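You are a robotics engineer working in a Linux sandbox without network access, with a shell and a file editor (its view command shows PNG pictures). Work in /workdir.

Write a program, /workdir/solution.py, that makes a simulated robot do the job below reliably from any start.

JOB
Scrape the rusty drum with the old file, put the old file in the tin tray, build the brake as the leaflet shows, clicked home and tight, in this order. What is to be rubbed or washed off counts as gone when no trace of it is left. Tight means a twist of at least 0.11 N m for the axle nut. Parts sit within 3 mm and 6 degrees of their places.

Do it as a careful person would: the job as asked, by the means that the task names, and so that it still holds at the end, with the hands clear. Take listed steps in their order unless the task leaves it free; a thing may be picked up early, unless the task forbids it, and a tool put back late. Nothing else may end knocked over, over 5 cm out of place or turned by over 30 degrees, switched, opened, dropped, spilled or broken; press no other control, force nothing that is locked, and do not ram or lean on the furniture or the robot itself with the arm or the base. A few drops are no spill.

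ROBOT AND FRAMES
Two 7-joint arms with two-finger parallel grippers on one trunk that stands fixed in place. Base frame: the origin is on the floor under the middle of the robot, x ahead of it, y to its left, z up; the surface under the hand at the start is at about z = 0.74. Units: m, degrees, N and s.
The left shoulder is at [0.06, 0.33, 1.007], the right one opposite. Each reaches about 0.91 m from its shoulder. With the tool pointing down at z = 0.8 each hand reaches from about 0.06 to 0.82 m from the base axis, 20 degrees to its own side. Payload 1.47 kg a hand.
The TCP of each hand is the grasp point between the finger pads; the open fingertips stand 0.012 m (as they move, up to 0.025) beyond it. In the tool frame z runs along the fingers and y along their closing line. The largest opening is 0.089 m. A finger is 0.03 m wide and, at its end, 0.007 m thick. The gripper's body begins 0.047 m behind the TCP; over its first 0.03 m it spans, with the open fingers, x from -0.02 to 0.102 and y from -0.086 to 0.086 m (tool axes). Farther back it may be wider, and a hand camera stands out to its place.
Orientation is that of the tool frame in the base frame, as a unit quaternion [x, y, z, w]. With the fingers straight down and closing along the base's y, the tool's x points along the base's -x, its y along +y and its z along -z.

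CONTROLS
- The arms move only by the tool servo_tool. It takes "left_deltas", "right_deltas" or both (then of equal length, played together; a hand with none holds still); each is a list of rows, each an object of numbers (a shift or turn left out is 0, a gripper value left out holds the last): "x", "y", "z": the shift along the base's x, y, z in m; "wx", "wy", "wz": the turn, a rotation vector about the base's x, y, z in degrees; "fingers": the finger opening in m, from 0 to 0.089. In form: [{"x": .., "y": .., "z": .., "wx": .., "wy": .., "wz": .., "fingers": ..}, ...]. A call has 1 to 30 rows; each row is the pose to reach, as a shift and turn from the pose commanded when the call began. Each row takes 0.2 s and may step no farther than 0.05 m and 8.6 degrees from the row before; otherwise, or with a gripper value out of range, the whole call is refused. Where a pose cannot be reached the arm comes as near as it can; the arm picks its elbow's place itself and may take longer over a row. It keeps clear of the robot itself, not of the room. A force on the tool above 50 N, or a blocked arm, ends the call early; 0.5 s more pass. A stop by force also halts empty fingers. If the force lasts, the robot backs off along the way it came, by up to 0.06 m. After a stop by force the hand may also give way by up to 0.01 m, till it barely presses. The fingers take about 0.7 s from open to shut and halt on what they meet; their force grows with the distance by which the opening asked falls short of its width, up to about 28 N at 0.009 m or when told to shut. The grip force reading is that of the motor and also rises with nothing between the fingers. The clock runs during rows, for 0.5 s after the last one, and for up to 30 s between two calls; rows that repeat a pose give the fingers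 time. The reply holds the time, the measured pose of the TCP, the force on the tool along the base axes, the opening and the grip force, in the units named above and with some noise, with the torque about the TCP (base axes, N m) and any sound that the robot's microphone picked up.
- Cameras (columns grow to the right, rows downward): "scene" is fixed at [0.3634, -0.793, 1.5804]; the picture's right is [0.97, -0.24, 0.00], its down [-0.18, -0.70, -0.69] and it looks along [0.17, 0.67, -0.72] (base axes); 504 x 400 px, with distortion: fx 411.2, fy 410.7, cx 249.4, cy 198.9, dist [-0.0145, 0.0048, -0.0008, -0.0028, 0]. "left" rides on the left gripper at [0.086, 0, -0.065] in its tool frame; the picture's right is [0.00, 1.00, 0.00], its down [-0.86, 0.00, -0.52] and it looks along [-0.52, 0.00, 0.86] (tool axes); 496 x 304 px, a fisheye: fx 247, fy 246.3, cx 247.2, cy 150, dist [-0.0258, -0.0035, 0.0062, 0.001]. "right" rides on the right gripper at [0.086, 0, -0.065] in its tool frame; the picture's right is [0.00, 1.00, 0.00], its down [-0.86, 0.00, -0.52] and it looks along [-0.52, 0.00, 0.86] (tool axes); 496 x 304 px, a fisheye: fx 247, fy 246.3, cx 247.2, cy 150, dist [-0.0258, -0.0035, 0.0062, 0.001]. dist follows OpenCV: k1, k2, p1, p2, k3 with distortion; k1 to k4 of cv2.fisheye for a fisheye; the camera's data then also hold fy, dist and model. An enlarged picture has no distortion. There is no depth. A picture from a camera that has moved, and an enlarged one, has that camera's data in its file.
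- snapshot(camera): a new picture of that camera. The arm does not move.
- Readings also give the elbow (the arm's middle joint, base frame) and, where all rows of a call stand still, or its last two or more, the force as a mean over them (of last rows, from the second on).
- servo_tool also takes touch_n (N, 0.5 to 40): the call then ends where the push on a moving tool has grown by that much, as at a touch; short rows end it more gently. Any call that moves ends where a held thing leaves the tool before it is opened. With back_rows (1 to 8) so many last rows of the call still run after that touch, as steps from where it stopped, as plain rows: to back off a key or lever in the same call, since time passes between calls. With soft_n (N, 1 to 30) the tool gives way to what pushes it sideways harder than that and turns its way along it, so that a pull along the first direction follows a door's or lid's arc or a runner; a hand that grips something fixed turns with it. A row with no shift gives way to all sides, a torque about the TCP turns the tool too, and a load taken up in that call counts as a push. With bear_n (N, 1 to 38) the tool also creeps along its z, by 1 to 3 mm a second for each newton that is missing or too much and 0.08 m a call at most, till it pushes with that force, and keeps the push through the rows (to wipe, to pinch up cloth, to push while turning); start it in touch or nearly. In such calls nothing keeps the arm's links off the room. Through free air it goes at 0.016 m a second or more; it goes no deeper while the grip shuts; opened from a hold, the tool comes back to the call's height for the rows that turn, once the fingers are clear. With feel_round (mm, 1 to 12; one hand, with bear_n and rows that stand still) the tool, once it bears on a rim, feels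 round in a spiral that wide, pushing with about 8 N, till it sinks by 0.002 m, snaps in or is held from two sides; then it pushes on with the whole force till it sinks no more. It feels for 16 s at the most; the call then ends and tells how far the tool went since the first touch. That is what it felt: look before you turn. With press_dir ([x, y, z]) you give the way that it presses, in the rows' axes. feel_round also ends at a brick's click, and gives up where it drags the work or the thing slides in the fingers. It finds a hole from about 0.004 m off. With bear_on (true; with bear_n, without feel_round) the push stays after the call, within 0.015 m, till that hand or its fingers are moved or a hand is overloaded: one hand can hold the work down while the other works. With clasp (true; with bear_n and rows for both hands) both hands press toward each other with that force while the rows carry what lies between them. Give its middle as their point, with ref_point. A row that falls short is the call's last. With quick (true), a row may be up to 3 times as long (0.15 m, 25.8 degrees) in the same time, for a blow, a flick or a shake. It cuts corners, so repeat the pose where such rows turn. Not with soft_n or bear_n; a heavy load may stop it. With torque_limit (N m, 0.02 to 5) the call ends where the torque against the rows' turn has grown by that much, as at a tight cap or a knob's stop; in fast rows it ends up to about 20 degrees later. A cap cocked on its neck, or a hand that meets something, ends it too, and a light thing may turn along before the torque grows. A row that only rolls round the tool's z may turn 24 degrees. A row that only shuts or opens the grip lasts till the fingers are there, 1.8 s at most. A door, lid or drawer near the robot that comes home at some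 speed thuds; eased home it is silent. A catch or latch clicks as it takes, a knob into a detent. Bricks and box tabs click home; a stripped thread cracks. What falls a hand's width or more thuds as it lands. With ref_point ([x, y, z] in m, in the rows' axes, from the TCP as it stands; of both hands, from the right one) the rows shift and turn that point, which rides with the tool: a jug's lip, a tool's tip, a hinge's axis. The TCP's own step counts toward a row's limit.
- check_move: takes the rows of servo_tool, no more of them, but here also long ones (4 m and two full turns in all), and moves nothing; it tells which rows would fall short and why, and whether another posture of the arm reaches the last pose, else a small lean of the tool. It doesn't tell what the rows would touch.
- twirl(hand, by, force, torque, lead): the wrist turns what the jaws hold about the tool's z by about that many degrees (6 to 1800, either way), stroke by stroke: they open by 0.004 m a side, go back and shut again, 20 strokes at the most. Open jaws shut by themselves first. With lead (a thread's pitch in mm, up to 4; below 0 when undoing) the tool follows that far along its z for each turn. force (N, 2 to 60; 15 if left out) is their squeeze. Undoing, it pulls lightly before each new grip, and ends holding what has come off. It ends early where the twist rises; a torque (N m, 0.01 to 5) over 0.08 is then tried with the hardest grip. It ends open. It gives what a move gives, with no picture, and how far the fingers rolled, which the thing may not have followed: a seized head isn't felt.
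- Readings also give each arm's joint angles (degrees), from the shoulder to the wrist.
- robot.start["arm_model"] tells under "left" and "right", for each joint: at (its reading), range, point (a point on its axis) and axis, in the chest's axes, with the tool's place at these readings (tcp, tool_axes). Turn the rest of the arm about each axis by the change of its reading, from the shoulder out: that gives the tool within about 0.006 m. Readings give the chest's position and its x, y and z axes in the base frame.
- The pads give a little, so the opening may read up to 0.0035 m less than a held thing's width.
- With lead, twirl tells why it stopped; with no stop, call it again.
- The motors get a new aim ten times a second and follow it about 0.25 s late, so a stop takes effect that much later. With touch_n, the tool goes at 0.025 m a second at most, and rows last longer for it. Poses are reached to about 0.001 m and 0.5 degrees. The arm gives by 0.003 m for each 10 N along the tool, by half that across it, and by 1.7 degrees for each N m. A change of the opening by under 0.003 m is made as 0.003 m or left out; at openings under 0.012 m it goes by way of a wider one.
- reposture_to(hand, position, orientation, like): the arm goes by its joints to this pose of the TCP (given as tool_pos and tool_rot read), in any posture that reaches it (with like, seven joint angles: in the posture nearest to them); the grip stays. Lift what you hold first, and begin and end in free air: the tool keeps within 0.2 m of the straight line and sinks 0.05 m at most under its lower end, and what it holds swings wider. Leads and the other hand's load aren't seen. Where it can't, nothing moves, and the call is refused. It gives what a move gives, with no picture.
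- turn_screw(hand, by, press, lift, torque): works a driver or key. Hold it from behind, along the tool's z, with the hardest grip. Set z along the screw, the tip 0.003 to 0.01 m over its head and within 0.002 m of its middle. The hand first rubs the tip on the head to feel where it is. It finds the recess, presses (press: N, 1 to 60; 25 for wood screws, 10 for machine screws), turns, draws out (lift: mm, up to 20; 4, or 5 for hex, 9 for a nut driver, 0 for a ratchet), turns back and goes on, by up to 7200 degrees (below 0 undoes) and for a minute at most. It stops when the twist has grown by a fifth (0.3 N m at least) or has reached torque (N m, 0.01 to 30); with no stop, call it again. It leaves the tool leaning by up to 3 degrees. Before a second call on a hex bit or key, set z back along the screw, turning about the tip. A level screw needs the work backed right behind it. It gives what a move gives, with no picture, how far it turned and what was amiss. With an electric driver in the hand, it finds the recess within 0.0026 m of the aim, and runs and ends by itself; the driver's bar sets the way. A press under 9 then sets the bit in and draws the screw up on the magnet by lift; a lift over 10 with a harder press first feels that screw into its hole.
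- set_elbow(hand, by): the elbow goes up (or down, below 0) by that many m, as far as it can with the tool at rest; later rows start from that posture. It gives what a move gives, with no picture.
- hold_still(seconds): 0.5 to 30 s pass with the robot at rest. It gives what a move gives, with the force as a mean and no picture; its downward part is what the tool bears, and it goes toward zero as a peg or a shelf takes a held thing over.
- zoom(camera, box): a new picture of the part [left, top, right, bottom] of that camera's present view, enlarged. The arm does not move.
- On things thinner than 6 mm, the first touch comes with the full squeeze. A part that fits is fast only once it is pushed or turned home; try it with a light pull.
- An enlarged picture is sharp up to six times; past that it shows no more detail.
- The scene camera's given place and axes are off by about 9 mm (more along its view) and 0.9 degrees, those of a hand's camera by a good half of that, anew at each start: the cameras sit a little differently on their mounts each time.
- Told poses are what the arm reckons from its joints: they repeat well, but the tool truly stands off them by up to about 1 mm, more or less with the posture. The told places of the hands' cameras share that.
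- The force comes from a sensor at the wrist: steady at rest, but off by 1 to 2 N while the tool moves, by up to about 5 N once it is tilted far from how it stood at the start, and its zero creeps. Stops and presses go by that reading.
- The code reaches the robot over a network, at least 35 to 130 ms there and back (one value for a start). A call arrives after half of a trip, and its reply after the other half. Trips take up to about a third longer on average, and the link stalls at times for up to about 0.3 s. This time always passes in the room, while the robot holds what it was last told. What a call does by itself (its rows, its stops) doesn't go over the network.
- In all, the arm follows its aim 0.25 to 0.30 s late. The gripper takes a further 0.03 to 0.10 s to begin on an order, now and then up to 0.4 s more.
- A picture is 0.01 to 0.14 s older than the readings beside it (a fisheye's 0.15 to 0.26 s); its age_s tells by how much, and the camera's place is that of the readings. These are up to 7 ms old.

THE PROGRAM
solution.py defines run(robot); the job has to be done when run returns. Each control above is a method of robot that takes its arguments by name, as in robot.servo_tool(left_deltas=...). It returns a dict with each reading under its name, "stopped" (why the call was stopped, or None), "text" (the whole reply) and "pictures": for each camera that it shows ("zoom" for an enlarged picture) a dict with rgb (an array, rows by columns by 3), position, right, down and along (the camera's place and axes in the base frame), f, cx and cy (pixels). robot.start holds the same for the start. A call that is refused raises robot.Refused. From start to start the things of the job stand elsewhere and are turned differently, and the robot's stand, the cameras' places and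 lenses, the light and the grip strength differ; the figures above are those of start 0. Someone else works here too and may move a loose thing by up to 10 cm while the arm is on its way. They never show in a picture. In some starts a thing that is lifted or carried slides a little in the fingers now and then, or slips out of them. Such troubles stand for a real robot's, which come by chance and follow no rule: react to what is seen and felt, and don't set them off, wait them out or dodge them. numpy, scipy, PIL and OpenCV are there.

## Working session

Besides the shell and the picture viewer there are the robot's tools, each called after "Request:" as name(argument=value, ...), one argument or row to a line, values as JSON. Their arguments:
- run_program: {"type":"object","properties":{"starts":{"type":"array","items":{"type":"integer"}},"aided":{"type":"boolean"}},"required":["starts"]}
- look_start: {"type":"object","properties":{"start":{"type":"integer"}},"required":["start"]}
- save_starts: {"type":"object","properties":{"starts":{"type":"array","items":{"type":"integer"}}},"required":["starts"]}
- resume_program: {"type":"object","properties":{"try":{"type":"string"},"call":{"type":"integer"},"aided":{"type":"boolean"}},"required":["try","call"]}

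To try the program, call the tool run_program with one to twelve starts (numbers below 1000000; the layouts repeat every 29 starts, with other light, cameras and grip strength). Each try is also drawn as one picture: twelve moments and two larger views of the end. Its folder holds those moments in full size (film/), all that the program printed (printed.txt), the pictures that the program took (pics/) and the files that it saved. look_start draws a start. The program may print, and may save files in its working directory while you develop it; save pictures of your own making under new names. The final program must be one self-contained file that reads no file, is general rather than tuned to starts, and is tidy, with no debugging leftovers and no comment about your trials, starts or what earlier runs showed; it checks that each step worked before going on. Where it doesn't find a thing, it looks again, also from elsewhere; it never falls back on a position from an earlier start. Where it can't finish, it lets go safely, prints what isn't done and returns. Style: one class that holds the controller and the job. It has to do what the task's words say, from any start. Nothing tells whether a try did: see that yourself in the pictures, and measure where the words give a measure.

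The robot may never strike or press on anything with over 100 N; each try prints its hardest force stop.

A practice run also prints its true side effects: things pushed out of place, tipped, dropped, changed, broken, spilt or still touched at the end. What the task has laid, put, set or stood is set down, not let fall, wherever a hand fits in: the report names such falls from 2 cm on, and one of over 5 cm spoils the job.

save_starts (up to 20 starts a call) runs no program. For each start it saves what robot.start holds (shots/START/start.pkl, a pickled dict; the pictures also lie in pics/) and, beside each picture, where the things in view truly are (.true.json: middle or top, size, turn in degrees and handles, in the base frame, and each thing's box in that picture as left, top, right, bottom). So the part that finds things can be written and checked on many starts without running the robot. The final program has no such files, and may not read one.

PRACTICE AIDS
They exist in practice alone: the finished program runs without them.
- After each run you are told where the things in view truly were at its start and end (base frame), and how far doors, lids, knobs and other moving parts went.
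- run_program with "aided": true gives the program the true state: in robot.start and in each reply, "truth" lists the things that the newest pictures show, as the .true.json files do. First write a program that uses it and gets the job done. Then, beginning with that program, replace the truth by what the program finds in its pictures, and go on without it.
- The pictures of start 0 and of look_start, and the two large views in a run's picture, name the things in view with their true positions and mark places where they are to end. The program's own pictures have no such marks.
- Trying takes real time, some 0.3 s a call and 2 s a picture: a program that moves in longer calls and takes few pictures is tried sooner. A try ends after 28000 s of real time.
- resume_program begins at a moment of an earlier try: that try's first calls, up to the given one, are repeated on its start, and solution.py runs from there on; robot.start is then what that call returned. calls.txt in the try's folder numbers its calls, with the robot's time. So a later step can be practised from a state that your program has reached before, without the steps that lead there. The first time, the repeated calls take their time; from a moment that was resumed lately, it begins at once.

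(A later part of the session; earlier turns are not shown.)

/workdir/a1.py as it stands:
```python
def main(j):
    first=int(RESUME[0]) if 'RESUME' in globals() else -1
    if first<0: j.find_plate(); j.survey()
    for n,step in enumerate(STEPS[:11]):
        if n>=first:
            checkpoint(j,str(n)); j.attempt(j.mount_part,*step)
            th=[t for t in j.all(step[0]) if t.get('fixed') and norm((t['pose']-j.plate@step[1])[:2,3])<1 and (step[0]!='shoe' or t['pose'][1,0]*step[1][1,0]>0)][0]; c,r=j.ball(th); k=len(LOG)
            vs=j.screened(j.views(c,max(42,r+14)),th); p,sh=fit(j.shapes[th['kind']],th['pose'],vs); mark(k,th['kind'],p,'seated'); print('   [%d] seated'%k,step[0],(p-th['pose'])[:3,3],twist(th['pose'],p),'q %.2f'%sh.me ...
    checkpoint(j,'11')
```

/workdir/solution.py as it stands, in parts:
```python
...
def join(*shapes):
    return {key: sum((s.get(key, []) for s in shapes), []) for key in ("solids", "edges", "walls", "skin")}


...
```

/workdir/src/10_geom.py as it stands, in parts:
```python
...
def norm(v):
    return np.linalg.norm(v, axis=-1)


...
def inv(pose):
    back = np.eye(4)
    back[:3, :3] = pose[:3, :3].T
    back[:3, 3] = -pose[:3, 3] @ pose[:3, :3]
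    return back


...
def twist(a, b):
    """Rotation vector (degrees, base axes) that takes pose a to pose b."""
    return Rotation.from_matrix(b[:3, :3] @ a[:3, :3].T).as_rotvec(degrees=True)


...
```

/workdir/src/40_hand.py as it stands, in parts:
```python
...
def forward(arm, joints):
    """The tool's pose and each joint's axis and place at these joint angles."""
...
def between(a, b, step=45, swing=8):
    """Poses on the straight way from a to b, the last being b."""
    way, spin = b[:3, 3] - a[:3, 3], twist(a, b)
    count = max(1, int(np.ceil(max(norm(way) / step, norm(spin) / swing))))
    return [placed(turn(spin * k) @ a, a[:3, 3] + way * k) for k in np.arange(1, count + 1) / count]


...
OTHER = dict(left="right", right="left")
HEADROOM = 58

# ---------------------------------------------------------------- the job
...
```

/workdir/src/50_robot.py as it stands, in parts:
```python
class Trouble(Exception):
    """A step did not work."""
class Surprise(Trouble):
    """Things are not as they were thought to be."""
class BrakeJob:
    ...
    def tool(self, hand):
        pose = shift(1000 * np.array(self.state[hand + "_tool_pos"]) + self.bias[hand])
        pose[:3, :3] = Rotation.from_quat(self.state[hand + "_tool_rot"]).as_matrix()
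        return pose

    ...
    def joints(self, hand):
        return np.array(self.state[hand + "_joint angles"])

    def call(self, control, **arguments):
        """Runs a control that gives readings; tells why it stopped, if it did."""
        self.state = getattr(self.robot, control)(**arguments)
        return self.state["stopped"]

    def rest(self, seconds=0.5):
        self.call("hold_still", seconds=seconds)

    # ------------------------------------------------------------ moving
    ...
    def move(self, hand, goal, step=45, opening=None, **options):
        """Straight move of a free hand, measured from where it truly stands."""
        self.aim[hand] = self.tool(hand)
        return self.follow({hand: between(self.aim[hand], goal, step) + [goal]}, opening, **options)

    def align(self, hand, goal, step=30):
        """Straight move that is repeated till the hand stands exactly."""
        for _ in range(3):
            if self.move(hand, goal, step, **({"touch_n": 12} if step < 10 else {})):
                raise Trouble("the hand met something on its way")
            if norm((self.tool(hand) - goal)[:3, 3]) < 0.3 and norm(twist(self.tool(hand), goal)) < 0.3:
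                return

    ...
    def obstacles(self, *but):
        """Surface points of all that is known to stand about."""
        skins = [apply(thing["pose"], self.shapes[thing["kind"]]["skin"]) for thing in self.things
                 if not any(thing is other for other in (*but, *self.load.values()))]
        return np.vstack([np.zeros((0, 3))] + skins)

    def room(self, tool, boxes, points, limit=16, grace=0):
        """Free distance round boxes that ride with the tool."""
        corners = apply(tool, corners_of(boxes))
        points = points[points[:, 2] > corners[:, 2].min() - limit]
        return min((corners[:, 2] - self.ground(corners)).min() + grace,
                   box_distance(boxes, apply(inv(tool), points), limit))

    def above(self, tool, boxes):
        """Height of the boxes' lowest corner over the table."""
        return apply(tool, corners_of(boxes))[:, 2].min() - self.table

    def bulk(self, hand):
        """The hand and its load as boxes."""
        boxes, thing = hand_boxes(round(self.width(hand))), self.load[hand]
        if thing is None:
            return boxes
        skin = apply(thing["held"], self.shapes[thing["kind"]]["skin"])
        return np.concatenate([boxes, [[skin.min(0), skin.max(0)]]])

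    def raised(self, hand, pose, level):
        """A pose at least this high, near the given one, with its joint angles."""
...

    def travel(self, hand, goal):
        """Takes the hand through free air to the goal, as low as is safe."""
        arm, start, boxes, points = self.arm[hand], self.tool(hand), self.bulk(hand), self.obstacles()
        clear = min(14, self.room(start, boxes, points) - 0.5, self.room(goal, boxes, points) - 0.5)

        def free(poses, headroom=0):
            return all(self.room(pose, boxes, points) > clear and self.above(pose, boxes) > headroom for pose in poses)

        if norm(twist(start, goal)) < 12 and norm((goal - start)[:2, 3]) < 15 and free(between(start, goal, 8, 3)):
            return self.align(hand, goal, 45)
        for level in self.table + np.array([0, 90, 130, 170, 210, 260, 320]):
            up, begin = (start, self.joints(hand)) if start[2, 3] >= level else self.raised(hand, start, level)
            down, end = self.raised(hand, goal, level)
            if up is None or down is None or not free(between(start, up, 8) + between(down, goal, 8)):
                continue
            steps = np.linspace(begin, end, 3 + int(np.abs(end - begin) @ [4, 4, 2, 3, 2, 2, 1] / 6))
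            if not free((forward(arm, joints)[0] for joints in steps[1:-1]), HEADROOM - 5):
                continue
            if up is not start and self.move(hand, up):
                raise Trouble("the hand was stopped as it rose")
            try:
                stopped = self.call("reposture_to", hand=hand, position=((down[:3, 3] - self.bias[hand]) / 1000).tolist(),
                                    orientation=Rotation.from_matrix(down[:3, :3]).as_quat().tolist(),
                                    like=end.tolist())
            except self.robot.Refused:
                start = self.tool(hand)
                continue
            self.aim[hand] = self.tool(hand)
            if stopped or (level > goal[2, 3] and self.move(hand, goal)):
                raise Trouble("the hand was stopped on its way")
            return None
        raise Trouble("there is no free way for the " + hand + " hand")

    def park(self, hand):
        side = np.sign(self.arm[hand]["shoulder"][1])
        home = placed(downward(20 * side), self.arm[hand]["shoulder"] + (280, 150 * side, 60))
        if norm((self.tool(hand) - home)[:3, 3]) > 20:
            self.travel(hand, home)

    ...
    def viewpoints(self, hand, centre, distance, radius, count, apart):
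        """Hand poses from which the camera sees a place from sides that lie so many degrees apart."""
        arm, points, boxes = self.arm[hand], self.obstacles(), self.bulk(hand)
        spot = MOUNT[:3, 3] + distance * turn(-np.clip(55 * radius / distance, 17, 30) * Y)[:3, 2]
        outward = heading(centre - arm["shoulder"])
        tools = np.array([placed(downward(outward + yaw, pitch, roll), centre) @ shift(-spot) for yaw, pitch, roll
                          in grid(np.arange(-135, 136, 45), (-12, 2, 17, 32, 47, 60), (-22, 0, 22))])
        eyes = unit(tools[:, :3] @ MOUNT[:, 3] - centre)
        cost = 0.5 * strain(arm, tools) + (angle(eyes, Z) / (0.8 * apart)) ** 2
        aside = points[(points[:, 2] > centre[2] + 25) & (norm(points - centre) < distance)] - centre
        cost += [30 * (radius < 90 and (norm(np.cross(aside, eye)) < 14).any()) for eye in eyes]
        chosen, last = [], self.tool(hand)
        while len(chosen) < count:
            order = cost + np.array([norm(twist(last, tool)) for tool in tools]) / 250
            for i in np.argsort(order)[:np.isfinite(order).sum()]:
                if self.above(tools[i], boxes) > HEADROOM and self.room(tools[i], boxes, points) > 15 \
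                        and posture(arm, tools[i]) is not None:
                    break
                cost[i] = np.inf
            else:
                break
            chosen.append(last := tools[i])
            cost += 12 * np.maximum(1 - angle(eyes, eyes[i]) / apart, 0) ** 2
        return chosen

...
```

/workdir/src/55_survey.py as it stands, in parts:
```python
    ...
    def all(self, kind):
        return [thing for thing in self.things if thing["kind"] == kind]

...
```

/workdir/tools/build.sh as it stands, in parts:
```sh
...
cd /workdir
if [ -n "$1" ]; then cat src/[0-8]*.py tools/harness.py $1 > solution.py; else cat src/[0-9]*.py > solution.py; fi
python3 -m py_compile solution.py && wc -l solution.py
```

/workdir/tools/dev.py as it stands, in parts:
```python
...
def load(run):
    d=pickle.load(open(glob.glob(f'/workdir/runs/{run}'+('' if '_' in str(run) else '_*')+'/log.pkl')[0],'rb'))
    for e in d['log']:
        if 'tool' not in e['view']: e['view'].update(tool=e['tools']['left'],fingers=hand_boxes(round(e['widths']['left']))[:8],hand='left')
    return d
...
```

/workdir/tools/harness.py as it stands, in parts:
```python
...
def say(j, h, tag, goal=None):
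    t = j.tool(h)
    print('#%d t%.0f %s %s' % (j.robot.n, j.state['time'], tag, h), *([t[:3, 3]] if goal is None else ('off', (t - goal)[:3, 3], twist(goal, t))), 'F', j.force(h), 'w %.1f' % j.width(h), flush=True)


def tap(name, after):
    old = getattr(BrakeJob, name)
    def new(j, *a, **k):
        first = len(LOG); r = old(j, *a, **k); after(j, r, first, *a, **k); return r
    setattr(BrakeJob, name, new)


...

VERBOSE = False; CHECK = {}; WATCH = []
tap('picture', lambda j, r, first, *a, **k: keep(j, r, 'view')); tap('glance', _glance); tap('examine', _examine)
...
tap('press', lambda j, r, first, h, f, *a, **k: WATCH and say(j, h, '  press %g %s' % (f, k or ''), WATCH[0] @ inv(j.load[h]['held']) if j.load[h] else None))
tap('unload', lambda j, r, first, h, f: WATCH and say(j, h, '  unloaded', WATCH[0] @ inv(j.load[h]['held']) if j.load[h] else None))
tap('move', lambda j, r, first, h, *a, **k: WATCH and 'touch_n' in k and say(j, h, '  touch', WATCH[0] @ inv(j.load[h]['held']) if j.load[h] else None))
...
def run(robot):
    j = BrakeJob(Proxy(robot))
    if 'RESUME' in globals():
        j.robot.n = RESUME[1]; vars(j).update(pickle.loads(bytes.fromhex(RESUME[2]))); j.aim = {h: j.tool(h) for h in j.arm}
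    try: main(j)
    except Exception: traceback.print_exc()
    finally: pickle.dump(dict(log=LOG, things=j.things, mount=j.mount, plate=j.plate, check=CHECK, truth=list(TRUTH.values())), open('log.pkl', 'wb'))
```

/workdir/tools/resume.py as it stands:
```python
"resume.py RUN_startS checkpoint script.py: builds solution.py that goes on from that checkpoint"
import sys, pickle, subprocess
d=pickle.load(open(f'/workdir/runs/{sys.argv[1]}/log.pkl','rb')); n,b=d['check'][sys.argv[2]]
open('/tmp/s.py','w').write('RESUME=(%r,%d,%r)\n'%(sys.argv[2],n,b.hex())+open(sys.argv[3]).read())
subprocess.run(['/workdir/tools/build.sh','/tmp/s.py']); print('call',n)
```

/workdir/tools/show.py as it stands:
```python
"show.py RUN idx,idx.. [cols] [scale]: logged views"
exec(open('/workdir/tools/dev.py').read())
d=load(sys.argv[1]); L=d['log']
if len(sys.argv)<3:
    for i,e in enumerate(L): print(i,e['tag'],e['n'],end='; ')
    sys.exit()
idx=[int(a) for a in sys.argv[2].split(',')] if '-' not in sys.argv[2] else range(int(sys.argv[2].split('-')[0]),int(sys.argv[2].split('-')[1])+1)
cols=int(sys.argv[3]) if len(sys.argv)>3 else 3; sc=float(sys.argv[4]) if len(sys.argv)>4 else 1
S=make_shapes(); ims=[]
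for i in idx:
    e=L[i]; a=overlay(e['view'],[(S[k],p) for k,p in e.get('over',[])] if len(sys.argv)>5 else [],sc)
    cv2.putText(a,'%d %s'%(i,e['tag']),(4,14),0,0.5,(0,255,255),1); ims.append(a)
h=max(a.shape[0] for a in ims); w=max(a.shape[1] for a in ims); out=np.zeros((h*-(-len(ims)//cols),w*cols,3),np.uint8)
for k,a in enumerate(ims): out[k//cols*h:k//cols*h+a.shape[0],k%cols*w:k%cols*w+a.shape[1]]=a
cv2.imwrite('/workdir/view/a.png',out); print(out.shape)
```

Request:
run_program(
  starts=[1,2],
)

```text
start 1: the program ran to its end; ended at 388 s after 227 calls; force stops 0; side effects: none; picture: runs/029_start1/film.png
truly, at the start (base frame, m): old file middle [0.397, 0.05, 0.752], turned -84.0 degrees; rusty drum middle [0.701, -0.163, 0.776], turned 14.0 degrees; tray top [0.458, -0.284, 0.744], turned -110.0 degrees; new brake shoe middle [0.519, 0.182, 0.755], turned 82.0 degrees; hold-down spring middle [0.41, 0.524, 0.747], turned 24.0 degrees; wheel bearing middle [0.837, 0.438, 0.746], turned 131.0 degrees; new brake shoe middle [0.753, 0.195, 0.755], turned 2.0 degrees; wheel bearing middle [0.573, 0.439, 0.758], turned -156.0 degrees; bearing spacer middle [0.724, 0.412, 0.772], turned 139.0 degrees; wheel cylinder middle [0.687, 0.3, 0.753], turned 21.0 degrees; return spring middle [0.546, 0.382, 0.757], turned 180.0 degrees; spring retainer middle [0.459, 0.39, 0.756], turned 99.0 degrees; return spring middle [0.37, 0.352, 0.745], turned -31.0 degrees; spring retainer middle [0.359, 0.453, 0.744], turned 177.0 degrees; axle nut middle [0.812, 0.32, 0.746], turned -47.0 degrees; grease cap middle [0.643, 0.588, 0.758], turned -93.0 degrees
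truly, at the end (base frame, m): old file middle [0.397, 0.05, 0.752], turned -84.0 degrees; rusty drum middle [0.701, -0.163, 0.776], turned 14.0 degrees; tray top [0.458, -0.284, 0.744], turned -110.0 degrees; new brake shoe middle [0.519, 0.182, 0.755], turned 82.0 degrees; hold-down spring middle [0.41, 0.524, 0.747], turned 24.0 degrees; wheel bearing middle [0.837, 0.438, 0.746], turned 131.0 degrees; new brake shoe middle [0.753, 0.195, 0.755], turned 2.0 degrees; wheel bearing middle [0.573, 0.439, 0.758], turned -156.0 degrees; bearing spacer middle [0.724, 0.412, 0.772], turned 139.0 degrees; wheel cylinder middle [0.567, 0.25, 0.753], turned -41.0 degrees; return spring middle [0.546, 0.382, 0.757], turned 180.0 degrees; spring retainer middle [0.459, 0.39, 0.756], turned 99.0 degrees; return spring middle [0.37, 0.352, 0.745], turned -31.0 degrees; spring retainer middle [0.359, 0.453, 0.744], turned 177.0 degrees; axle nut middle [0.812, 0.32, 0.746], turned -47.0 degrees; grease cap middle [0.643, 0.588, 0.758], turned -93.0 degrees
#157 t266 surveyed
== CHECKPOINT 0 call 157 t266
   [50] glance cylinder [-0.   0.3  0.1] [-0.  -0.   0.2] q 0.78
#169 t301 picked cylinder lean 32 left [691.2 287.9 797. ] F [-0.6 -0.4 -0.1] w 54.1
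   [51] held cylinder [ 0.1  0.  -0.1] [ 0.  -0.1 -0. ] q 0.78
#178 t312 set down left [565.7 271.6 813.5] F [ 0.8  2.6 -1.1] w 63.4
   [54] glance cylinder [-0.4  0.2 -0.4] [-0.   0.  -0.2] q 0.91
#199 t346 picked cylinder lean 36 left [556.  254.6 795.1] F [-1.3 -0.9 -0.1] w 54.1
   [55] held cylinder [-0.5 -0.   0. ] [-0.2  0.3  0.1] q 0.8
#208 t359 set down left [579.9 268.2 813.1] F [ 1.3  3.9 -1.5] w 63.4
   [58] glance cylinder [ 0.2  0.3 -0. ] [ 0.  -0.   0.1] q 0.83
#226 t387 picked cylinder lean 0 left [572.2 254.8 798.2] F [-0.5  0.6 -0.3] w 51.2
   #227 servo: stopped in row 1 (left hand): the held thing left the tool; the commanded pose is now the measured one
Traceback (most recent call last):
  File "solution.py", line 1595, in run
    try: main(j)
         ~~~~^^^
  File "solution.py", line 1603, in main
    checkpoint(j,str(n)); j.attempt(j.mount_part,*step)
                          ~~~~~~~~~^^^^^^^^^^^^^^^^^^^^
  File "solution.py", line 1499, in attempt
    return step(*arguments)
  File "solution.py", line 1480, in mount_part
    self.seat(hand, goal, height, push)
    ~~~~~~~~~^^^^^^^^^^^^^^^^^^^^^^^^^^
  File "solution.py", line 1581, in seat_
    try: return _seat(j, h, goal, *a)
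                ~~~~~^^^^^^^^^^^^^^^^
  File "solution.py", line 1457, in seat
    self.travel(hand, lifted(goal @ inv(thing["held"]), height + 8))
    ~~~~~~~~~~~^^^^^^^^^^^^^^^^^^^^^^^^^^^^^^^^^^^^^^^^^^^^^^^^^^^^^
  File "solution.py", line 982, in travel
    raise Trouble("the hand was stopped as it rose")
<run_path>.Trouble: the hand was stopped as it rose

start 2: the program ran to its end; ended at 523 s after 333 calls; force stops 1, the hardest at 50 N; side effects: db return0 is still touched; picture: runs/029_start2/film.png
truly, at the start (base frame, m): old file middle [0.319, -0.046, 0.752], turned 90.0 degrees; rusty drum middle [0.642, -0.411, 0.776], turned 126.0 degrees; tray top [0.414, -0.415, 0.744], turned -79.0 degrees; new brake shoe middle [0.341, 0.178, 0.755], turned -158.0 degrees; wheel bearing middle [0.836, 0.368, 0.746], turned -113.0 degrees; new brake shoe middle [0.615, 0.116, 0.755], turned -134.0 degrees; wheel bearing middle [0.468, 0.238, 0.758], turned -169.0 degrees; bearing spacer middle [0.477, 0.346, 0.772], turned -134.0 degrees; wheel cylinder middle [0.656, 0.352, 0.763], turned 2.0 degrees; return spring middle [0.463, 0.102, 0.745], turned -136.0 degrees; spring retainer middle [0.408, 0.446, 0.744], turned 113.0 degrees; return spring middle [0.34, 0.397, 0.745], turned -118.0 degrees; spring retainer middle [0.743, 0.096, 0.744], turned 94.0 degrees; axle nut middle [0.585, 0.319, 0.758], turned -44.0 degrees; grease cap middle [0.503, 0.462, 0.758], turned -14.0 degrees
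truly, at the end (base frame, m): old file middle [0.319, -0.046, 0.752], turned 90.0 degrees; rusty drum middle [0.642, -0.411, 0.776], turned 126.0 degrees; tray top [0.414, -0.415, 0.744], turned -79.0 degrees; new brake shoe middle [0.562, -0.004, 0.815], turned 89.0 degrees; wheel bearing middle [0.836, 0.368, 0.746], turned -113.0 degrees; new brake shoe middle [0.562, -0.117, 0.815], turned -90.0 degrees; hold-down spring middle [0.623, 0.241, 0.759], turned 128.0 degrees; wheel bearing middle [0.468, 0.238, 0.758], turned -169.0 degrees; bearing spacer middle [0.477, 0.346, 0.772], turned -134.0 degrees; wheel cylinder middle [0.629, -0.06, 0.815], turned -90.0 degrees; return spring middle [0.571, -0.07, 0.894], turned 107.0 degrees; spring retainer middle [0.408, 0.446, 0.744], turned 113.0 degrees; return spring middle [0.34, 0.397, 0.745], turned -118.0 degrees; spring retainer middle [0.743, 0.096, 0.744], turned 94.0 degrees; axle nut middle [0.585, 0.319, 0.758], turned -44.0 degrees; grease cap middle [0.503, 0.462, 0.758], turned -14.0 degrees
4] w 7.0
   #248 servo: the right tool went since the first touch: [-0.0003, -0.0019, -0.0034] | stopped in row 2 (right hand): it sank and bears again, or is held from two sides; the commanded pose is now the measured one
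#248 t397   press 10 {'feel_round': 3} right off [-0.6 -2.6  0.8] [ 0.7 -0.5 -1.1] F [ 1.1  0.2 -0.6] w 7.0
#249 t400   press 12  right off [-0.7 -2.7  0.6] [ 0.8 -0.8 -1.1] F [ 0.3 -0.6 10.8] w 7.0
#254 t406   unloaded right off [-0.6 -2.6  0.6] [ 0.7 -0.8 -1.1] F [3.1 1.4 0.4] w 7.0
   [60] seated shoe [-1.4 -1.  -0.2] [-0.   0.1 -0.8] q 0.71
== CHECKPOINT 2 call 264 t419
   [62] glance shoe [0.3 0.2 0. ] [ 0.  -0.  -0.1] q 0.71
#276 t434 picked shoe lean 0 left [571.5 135.4 811.6] F [-0.5 -0.3 -2.5] w 7.0
   [63] held shoe [-0.1  0.1  0. ] [ 0.2 -0.3 -0.3] q 0.71
#286 t447   touch left off [ 0.  -0.6  0.1] [ 0. -0. -0.] F [ 0.1 -1.1  0. ] w 7.0
#287 t449   press 12  left off [ 0.  -0.5  0. ] [-0.2 -0.3  0. ] F [-0.8 -0.1 11. ] w 7.0
#292 t455   unloaded left off [-1.2  0.8  0. ] [-0.1 -0.2 -0.1] F [-0.3 -2.5  0.7] w 7.0
   [64] seated shoe [-0.9  0.6  0.1] [ 0.4 -0.   0.5] q 0.69
== CHECKPOINT 3 call 303 t471
   [66] glance spring [-0.7  0.1  0.2] [-0.   0.   0.2] q 0.88
#315 t497 picked spring lean 1 right [473.1 119.1 798.9] F [ 0.  -0.9  0.4] w 9.9
   [67] held spring [-0.4 -0.2  0. ] [-0.  -0.2 -0.3] q 0.87
#332 t521 taken over left [ 480.4  -41.  1010. ] F [-0.4 -0.4 -0.7] w 9.9
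   #333 repos: stopped (left hand): the force on the tool passed its limit at 50 N (the readings are from after the stop); the commanded pose is now the measured one
Traceback (most recent call last):
  File "solution.py", line 1595, in run
    try: main(j)
         ~~~~^^^
  File "solution.py", line 1603, in main
    checkpoint(j,str(n)); j.attempt(j.mount_part,*step)
                          ~~~~~~~~~^^^^^^^^^^^^^^^^^^^^
  File "solution.py", line 1499, in attempt
    return step(*arguments)
  File "solution.py", line 1480, in mount_part
    self.seat(hand, goal, height, push)
    ~~~~~~~~~^^^^^^^^^^^^^^^^^^^^^^^^^^
  File "solution.py", line 1581, in seat_
    try: return _seat(j, h, goal, *a)
                ~~~~~^^^^^^^^^^^^^^^^
  File "solution.py", line 1457, in seat
    self.travel(hand, lifted(goal @ inv(thing["held"]), height + 8))
    ~~~~~~~~~~~^^^^^^^^^^^^^^^^^^^^^^^^^^^^^^^^^^^^^^^^^^^^^^^^^^^^^
  File "solution.py", line 992, in travel
    raise Trouble("the hand was stopped on its way")
<run_path>.Trouble: the hand was stopped on its way
```

```bash
cd /workdir && cat runs/029_start2/printed.txt | head -60; python3 tools/show.py 029_start1 50,51,54,55,58 3 1 o; tail -8 runs/029_start1/calls.txt | cut -c1-400
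```

```text
#156 t259 surveyed
== CHECKPOINT 0 call 156 t259
   [50] glance cylinder [0.5 0.1 0.2] [ 0.  -0.  -0.1] q 0.77
#167 t277 picked cylinder lean 27 left [655.6 341.7 808.9] F [-0.5 -0.6 -1.5] w 54.1
   #169 REFUSED reposture_to: it found no way there; nothing moved
   [51] held cylinder [-0.9 -0.1  0.3] [ 0.   1.  -0.1] q 0.61
#178 t292 set down left [556.5 361.3 825.3] F [-0.3 -0.5 -0.6] w 63.4
   [54] glance cylinder [-0.6  0.2 -0. ] [ 0.   0.  -0.1] q 0.8
#198 t321 picked cylinder lean 10 left [549.3 379.3 812.1] F [-0.3 -0.8 -1.4] w 54.1
   [55] held cylinder [ 1.   0.  -0.8] [ 0.  -2.8 -0. ] q 0.8
#208 t333   touch left off [-0.4 -0.   0.5] [-0.  -0.4 -0.4] F [ 0.5 -2.2 -1.5] w 54.1
#209 t335   press 16  left off [ 0.2 -0.2 -1.1] [-0.5 -1.5 -0.2] F [-2.4  0.  15.1] w 54.1
#214 t341   unloaded left off [-0.6 -0.1 -0.8] [-0.5 -1.2 -0.4] F [ 3.1 -4.2  1.7] w 54.1
   [56] seated cylinder [-0.9  0.3 -0.3] [-0.  -2.4 -0.6] q 0.84
== CHECKPOINT 1 call 224 t353
   [58] glance shoe [-0.6 -0.1 -0. ] [-0.  -0.  -0.5] q 0.59
#237 t375 picked shoe lean 0 right [307.9 211.9 810.8] F [ 0.  -0.5 -1.4] w 7.0
   [59] held shoe [ 0.1 -0.2  0.1] [-0.   1.4 -0.1] q 0.53
#246 t386   touch right off [-0.2  0.3  7.8] [-0.2  0.3  0.2] F [ 0.  -0.7 -1.2] w 7.0
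#247 t388   press 6  right off [-0.4 -0.9  4.2] [ 0.1  0.4 -0.1] F [2.2 0.6 3.4] w 7.0
   #248 servo: the right tool went since the first touch: [-0.0003, -0.0019, -0.0034] | stopped in row 2 (right hand): it sank and bears again, or is held from two sides; the commanded pose is now the measured one
#248 t397   press 10 {'feel_round': 3} right off [-0.6 -2.6  0.8] [ 0.7 -0.5 -1.1] F [ 1.1  0.2 -0.6] w 7.0
#249 t400   press 12  right off [-0.7 -2.7  0.6] [ 0.8 -0.8 -1.1] F [ 0.3 -0.6 10.8] w 7.0
#254 t406   unloaded right off [-0.6 -2.6  0.6] [ 0.7 -0.8 -1.1] F [3.1 1.4 0.4] w 7.0
   [60] seated shoe [-1.4 -1.  -0.2] [-0.   0.1 -0.8] q 0.71
== CHECKPOINT 2 call 264 t419
   [62] glance shoe [0.3 0.2 0. ] [ 0.  -0.  -0.1] q 0.71
#276 t434 picked shoe lean 0 left [571.5 135.4 811.6] F [-0.5 -0.3 -2.5] w 7.0
   [63] held shoe [-0.1  0.1  0. ] [ 0.2 -0.3 -0.3] q 0.71
#286 t447   touch left off [ 0.  -0.6  0.1] [ 0. -0. -0.] F [ 0.1 -1.1  0. ] w 7.0
#287 t449   press 12  left off [ 0.  -0.5  0. ] [-0.2 -0.3  0. ] F [-0.8 -0.1 11. ] w 7.0
#292 t455   unloaded left off [-1.2  0.8  0. ] [-0.1 -0.2 -0.1] F [-0.3 -2.5  0.7] w 7.0
   [64] seated shoe [-0.9  0.6  0.1] [ 0.4 -0.   0.5] q 0.69
== CHECKPOINT 3 call 303 t471
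   [66] glance spring [-0.7  0.1  0.2] [-0.   0.   0.2] q 0.88
#315 t497 picked spring lean 1 right [473.1 119.1 798.9] F [ 0.  -0.9  0.4] w 9.9
   [67] held spring [-0.4 -0.2  0. ] [-0.  -0.2 -0.3] q 0.87
#332 t521 taken over left [ 480.4  -41.  1010. ] F [-0.4 -0.4 -0.7] w 9.9
   #333 repos: stopped (left hand): the force on the tool passed its limit at 50 N (the readings are from after the stop); the commanded pose is now the measured one
Traceback (most recent call last):
  File "solution.py", line 1595, in run
    try: main(j)
         ~~~~^^^
  File "solution.py", line 1603, in main
    checkpoint(j,str(n)); j.attempt(j.mount_part,*step)
                          ~~~~~~~~~^^^^^^^^^^^^^^^^^^^^
  File "solution.py", line 1499, in attempt
    return step(*arguments)
  File "solution.py", line 1480, in mount_part
    self.seat(hand, goal, height, push)
    ~~~~~~~~~^^^^^^^^^^^^^^^^^^^^^^^^^^
  File "solution.py", line 1581, in seat_
    try: return _seat(j, h, goal, *a)
                ~~~~~^^^^^^^^^^^^^^^^
  File "solution.py", line 1457, in seat
    self.travel(hand, lifted(goal @ inv(thing["held"]), height + 8))
    ~~~~~~~~~~~^^^^^^^^^^^^^^^^^^^^^^^^^^^^^^^^^^^^^^^^^^^^^^^^^^^^^
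  File "solution.py", line 992, in travel
    raise Trouble("the hand was stopped on its way")
<run_path>.Trouble: the hand was stopped on its way
(992, 1488, 3)
220 379.8 s servo_tool
221 380.9 s hold_still
222 381.0 s zoom
223 382.1 s servo_tool
224 384.1 s servo_tool
225 385.7 s servo_tool
226 386.7 s servo_tool
227 387.6 s servo_tool
```

View /workdir/view/a.png

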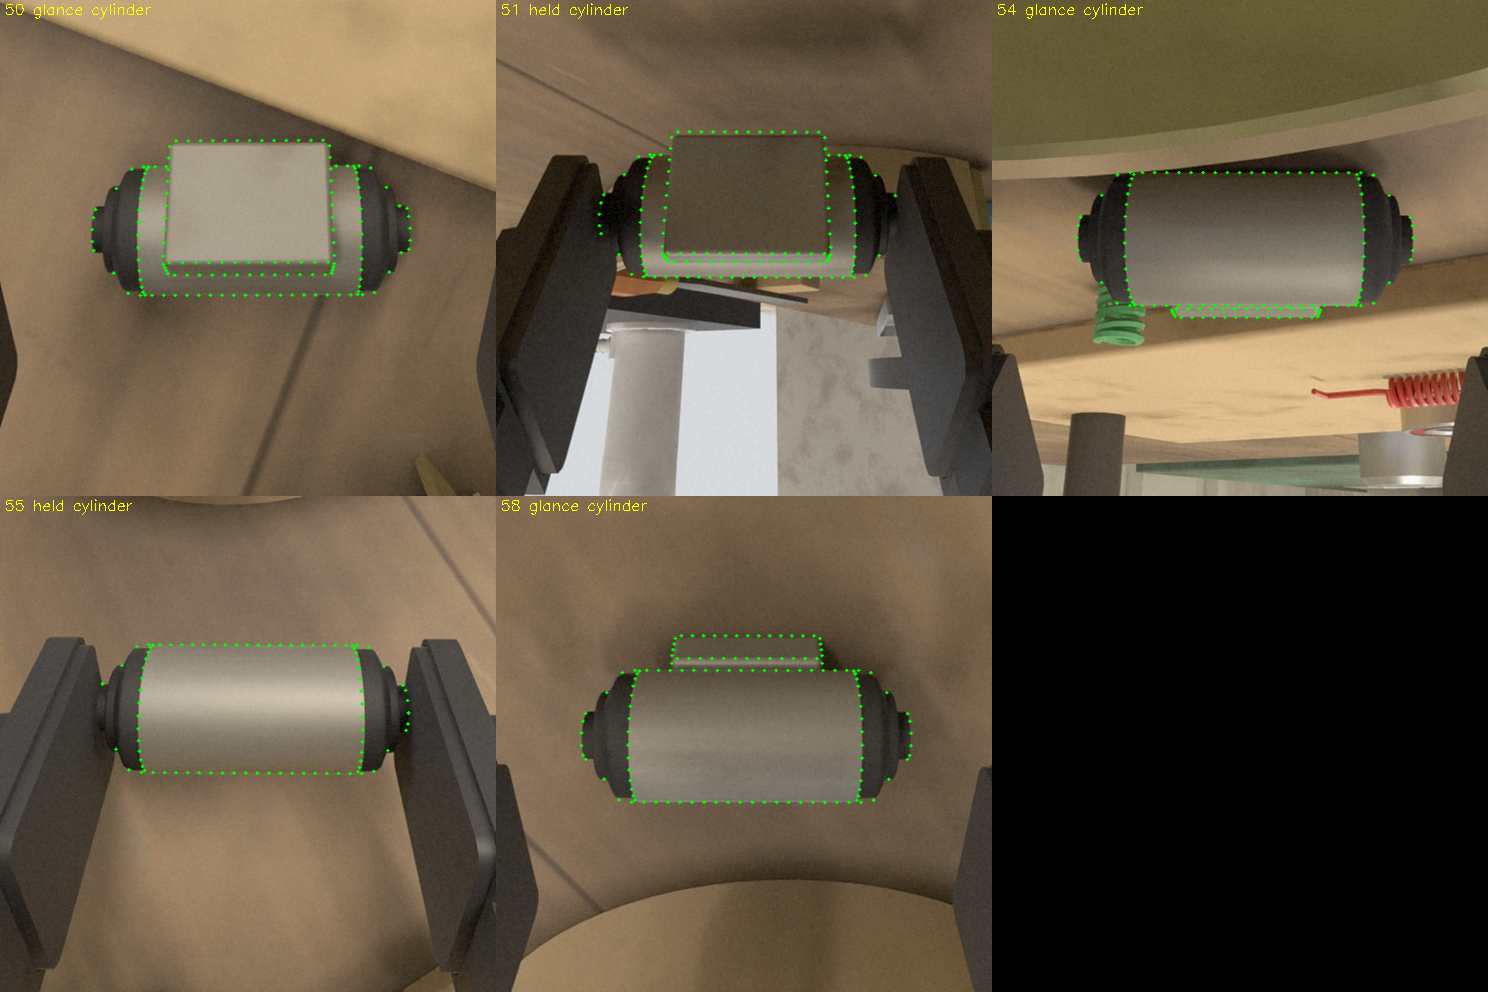

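View /workdir/runs/029_start2/film.png

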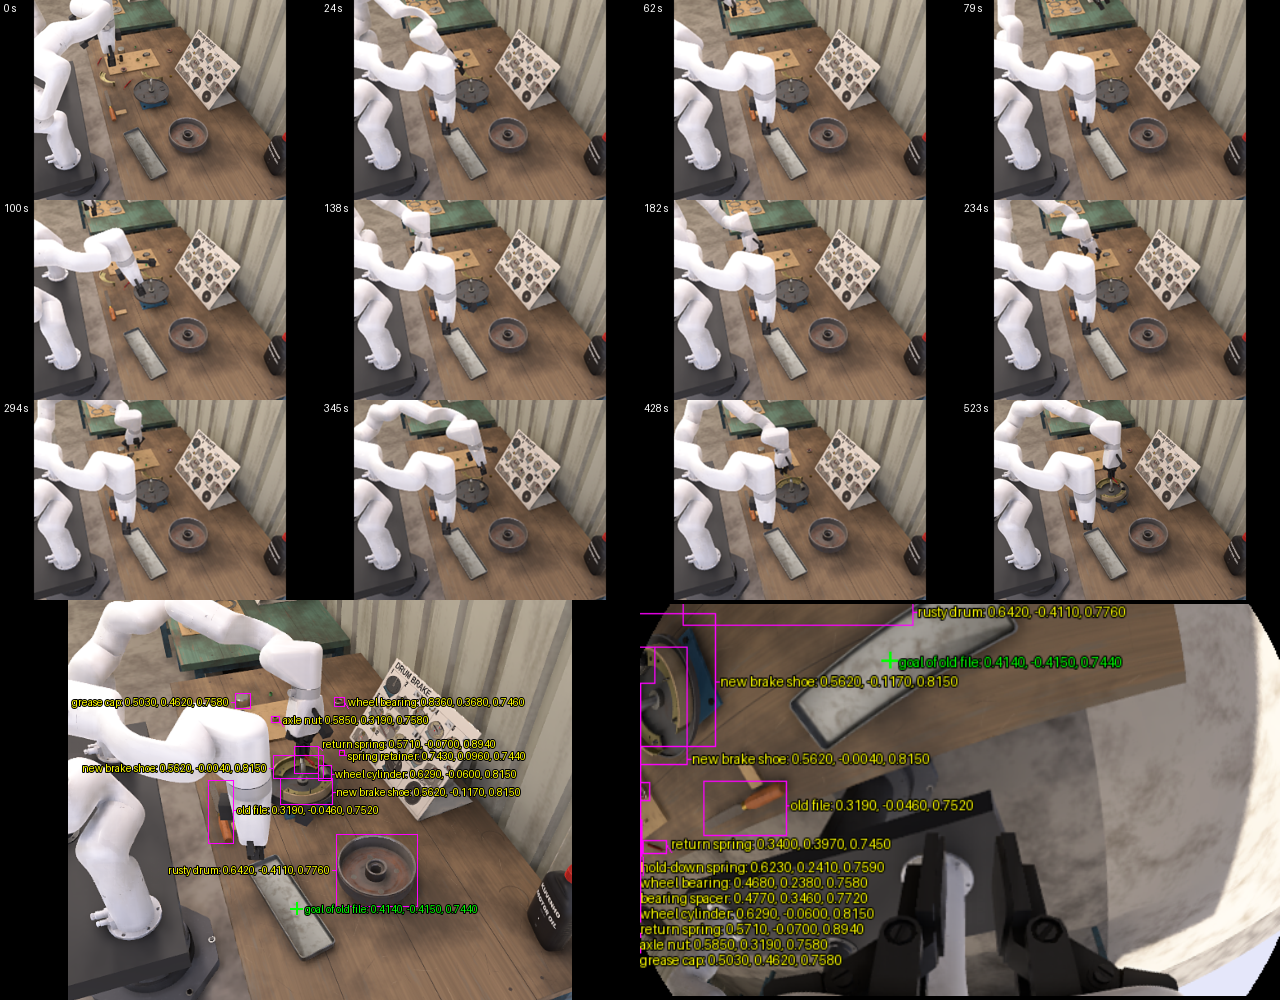

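```bash
cd /workdir && python3 - <<'E'
import re
p='src/50_robot.py'; s=open(p).read()
s=s.replace('''        self.state = getattr(self.robot, control)(**arguments)
        return self.state["stopped"]
''','''        self.state = getattr(self.robot, control)(**arguments)
        stopped = self.state["stopped"]
        if stopped and "left the tool" in stopped:
            raise Surprise("a thing slipped out of the fingers")
        return stopped
''')
s=s.replace('raise Trouble("the hand met something on its way")','raise Surprise("the hand met something on its way")')
old=s[s.index('    def travel(self'):s.index('    def park(self')]
new='''    def travel(self, hand, goal):
        """Takes the hand to the goal: straight up, by its joints through free air, and straight down."""
        arm, start, boxes, points = self.arm[hand], self.tool(hand), self.bulk(hand), self.obstacles()
        tight = min(12, self.room(start, boxes, points) - 1, self.room(goal, boxes, points) - 1)

        def free(poses, margin=tight, headroom=0):
            return all(self.room(pose, boxes, points, MARGIN + 1) > margin and self.above(pose, boxes) > headroom
                       for pose in poses)

        if norm(twist(start, goal)) < 12 and norm((goal - start)[:2, 3]) < 15 and free(between(start, goal, 8, 3)):
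            return self.align(hand, goal, 45)
        for level in self.table + np.array([0, 100, 140, 180, 215, 250, 290, 340]):
            up, begin = (start, self.joints(hand)) if start[2, 3] >= level else self.raised(hand, start, level)
            down, end = self.raised(hand, goal, level)
            if up is None or down is None or not free(between(start, up, 8) + between(down, goal, 8)):
                continue
            steps = np.linspace(begin, end, 3 + int(np.abs(end - begin) @ [4, 4, 2, 3, 2, 2, 1] / 6))
            if not free((forward(arm, joints)[0] for joints in steps), MARGIN, HEADROOM - 5):
                continue
            if up is not start and self.move(hand, up):
                raise Surprise("the hand was stopped as it rose")
            try:
                stopped = self.call("reposture_to", hand=hand, position=((down[:3, 3] - self.bias[hand]) / 1000).tolist(),
                                    orientation=Rotation.from_matrix(down[:3, :3]).as_quat().tolist(),
                                    like=end.tolist())
            except self.robot.Refused:
                start = self.tool(hand)
                continue
            self.aim[hand] = self.tool(hand)
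            if stopped or (level > goal[2, 3] and self.move(hand, goal, 30)):
                raise Surprise("the hand was stopped on its way")
            return None
        raise Trouble("there is no free way for the " + hand + " hand")

'''
s=s.replace(old,new)
s=s.replace('self.room(tools[i], boxes, points) > 15','self.room(tools[i], boxes, points, MARGIN + 4) > MARGIN + 3')
open(p,'w').write(s)
p='src/40_hand.py'; s=open(p).read()
s=s.replace('HEADROOM = 58\n','HEADROOM, MARGIN = 58, 26\n'); open(p,'w').write(s)
p='tools/harness.py'; s=open(p).read()
s=s.replace("tap('unload',","tap('follow', lambda j, r, first, paths, *a, **k: DEEP and WATCH and [say(j, h, '     follow', WATCH[0] @ inv(j.load[h]['held'])) for h in paths if j.load[h]])\ntap('unload',")
s=s.replace("VERBOSE = False;","VERBOSE = False; DEEP = False;")
s=s.replace("except Exception: traceback.print_exc()","except Exception: print(''.join(l for l in traceback.format_exc().splitlines(True) if '~~' not in l and '^^' not in l)[-900:])")
open(p,'w').write(s)
E
sed -i '1i DEEP=True' a1.py; python3 tools/resume.py 029_start2 3 a1.py
```

```text
1613 solution.py
call 303
```

Request:
resume_program(
  try="029_start2",
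  call=303,
)

```text
start 2: the program ran to its end; ended at 1177 s after 455 calls; force stops 0; side effects: none; picture: runs/030_start2/film.png
truly, at the start (base frame, m): old file middle [0.319, -0.046, 0.752], turned 90.0 degrees; rusty drum middle [0.642, -0.411, 0.776], turned 126.0 degrees; tray top [0.414, -0.415, 0.744], turned -79.0 degrees; new brake shoe middle [0.341, 0.178, 0.755], turned -158.0 degrees; wheel bearing middle [0.836, 0.368, 0.746], turned -113.0 degrees; new brake shoe middle [0.615, 0.116, 0.755], turned -134.0 degrees; wheel bearing middle [0.468, 0.238, 0.758], turned -169.0 degrees; bearing spacer middle [0.477, 0.346, 0.772], turned -134.0 degrees; wheel cylinder middle [0.656, 0.352, 0.763], turned 2.0 degrees; return spring middle [0.463, 0.102, 0.745], turned -136.0 degrees; spring retainer middle [0.408, 0.446, 0.744], turned 113.0 degrees; return spring middle [0.34, 0.397, 0.745], turned -118.0 degrees; spring retainer middle [0.743, 0.096, 0.744], turned 94.0 degrees; axle nut middle [0.585, 0.319, 0.758], turned -44.0 degrees; grease cap middle [0.503, 0.462, 0.758], turned -14.0 degrees
truly, at the end (base frame, m): old file middle [0.319, -0.046, 0.752], turned 90.0 degrees; rusty drum middle [0.642, -0.411, 0.776], turned 126.0 degrees; tray top [0.414, -0.415, 0.744], turned -79.0 degrees; new brake shoe middle [0.562, -0.002, 0.815], turned 90.0 degrees; hold-down spring middle [0.562, -0.129, 0.823], turned -55.0 degrees; wheel bearing middle [0.836, 0.368, 0.746], turned -113.0 degrees; new brake shoe middle [0.562, -0.117, 0.815], turned -90.0 degrees; hold-down spring middle [0.563, 0.01, 0.823], turned 53.0 degrees; wheel bearing middle [0.563, -0.06, 0.819], turned 134.0 degrees; bearing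 spacer middle [0.563, -0.06, 0.845], turned 176.0 degrees; wheel cylinder middle [0.629, -0.06, 0.815], turned -91.0 degrees; return spring middle [0.603, -0.06, 0.818], turned 90.0 degrees; spring retainer middle [0.563, 0.009, 0.835], turned -54.0 degrees; return spring middle [0.523, -0.06, 0.818], turned -90.0 degrees; spring retainer middle [0.563, -0.129, 0.835], turned 23.0 degrees; axle nut middle [0.585, 0.319, 0.758], turned -44.0 degrees
    follow right off [0.4 0.2 1.8] [ 0.5 -0.7 -0.1] F [5.8 2.3 0. ] w 38.4
#711 t1108   unloaded right off [0.4 0.2 1.8] [ 0.5 -0.7 -0.1] F [5.8 2.3 0. ] w 38.4
   [58] seated bearing [0. 0. 0.] [0. 0. 0.] q 0.00
== CHECKPOINT 10 call 713 t1111
   [58] glance spacer [-0.1  0.  -0.1] [0. 0. 0.] q 0.92
#727 t1130 picked spacer lean 10 left [478.6 346.1 813.9] F [-0.2 -0.4 -1.4] w 23.7
#728 t1131      follow left off [-85.5 407.7  99.2] [-0.4 -0.2 51.3] F [-0.7  0.  -1.2] w 23.7
#730 t1136      follow left off [-1.2 -1.8 82. ] [0.1 0.  0. ] F [-0.4 -0.4 -1.2] w 23.7
   [59] held spacer [ 0.1  0.1 -0.2] [ 0.2 -0.4  0. ] q 0.9
#733 t1138      follow left off [ 0.2  0.6 74.5] [-0.2 -0.1 -0.7] F [-0.7  0.2 -1.3] w 23.7
#734 t1139      follow left off [-0.3 -0.5 72.9] [0.5 0.2 0. ] F [-0.6 -0.2 -0.9] w 23.7
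#735 t1140      follow left off [ 0.3  0.3 74.9] [-0.3 -0.1  0.1] F [-0.7 -0.1 -1. ] w 23.7
#737 t1143      follow left off [ 0.   0.  47.8] [-0.1 -0.   0.1] F [-0.6 -0.2 -1.5] w 23.7
#737 t1143   touch left off [ 0.   0.  47.8] [-0.1 -0.   0.1] F [-0.6 -0.2 -1.5] w 23.7
#738 t1146      follow left off [-0.9  0.2 34.1] [-0.7 -0.7  0.2] F [ 4.1 -4.6  1.3] w 23.7
#738 t1146   press 6  left off [-0.9  0.2 34.1] [-0.7 -0.7  0.2] F [ 4.1 -4.6  1.3] w 23.7
   #739 servo: the left tool went since the first touch: [0.0, 0.0, -0.0293] | stopped in row 2 (left hand): it sank and bears again, or is held from two sides; the commanded pose is now the measured one
#739 t1151      follow left off [-1.   0.2  0.9] [-0.6 -0.6  0.1] F [-0.4 -0.6  0.8] w 23.7
#739 t1151   press 10 {'feel_round': 3} left off [-1.   0.2  0.9] [-0.6 -0.6  0.1] F [-0.4 -0.6  0.8] w 23.7
#740 t1153      follow left off [-0.9  0.1  0.9] [-0.8 -0.9  0.2] F [-1.5  0.9  7.7] w 23.7
#740 t1153   press 8  left off [-0.9  0.1  0.9] [-0.8 -0.9  0.2] F [-1.5  0.9  7.7] w 23.7
#741 t1154      follow left off [-0.8  0.1  0.9] [-0.8 -0.9  0.2] F [-1.7  0.7  7.8] w 23.7
#742 t1155      follow left off [-1.   0.3  0.9] [-0.9 -1.   0.1] F [ 1.3 -2.2  4.1] w 23.7
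#743 t1156      follow left off [-1.   0.3  0.9] [-0.8 -0.9  0.2] F [ 0.  -0.4  3.6] w 23.7
#744 t1158      follow left off [-1.1  0.3  1. ] [-0.7 -0.8  0.2] F [ 1.9 -1.6  1.4] w 23.7
#745 t1159      follow left off [-1.1  0.3  1. ] [-0.7 -0.8  0.2] F [ 2.8 -2.3 -0.3] w 23.7
#745 t1159   unloaded left off [-1.1  0.3  1. ] [-0.7 -0.8  0.2] F [ 2.8 -2.3 -0.3] w 23.7
   [60] seated spacer [-0.6  0.5  1.1] [-0.1  0.1 -0. ] q 0.93
== CHECKPOINT 11 call 758 t1177
```

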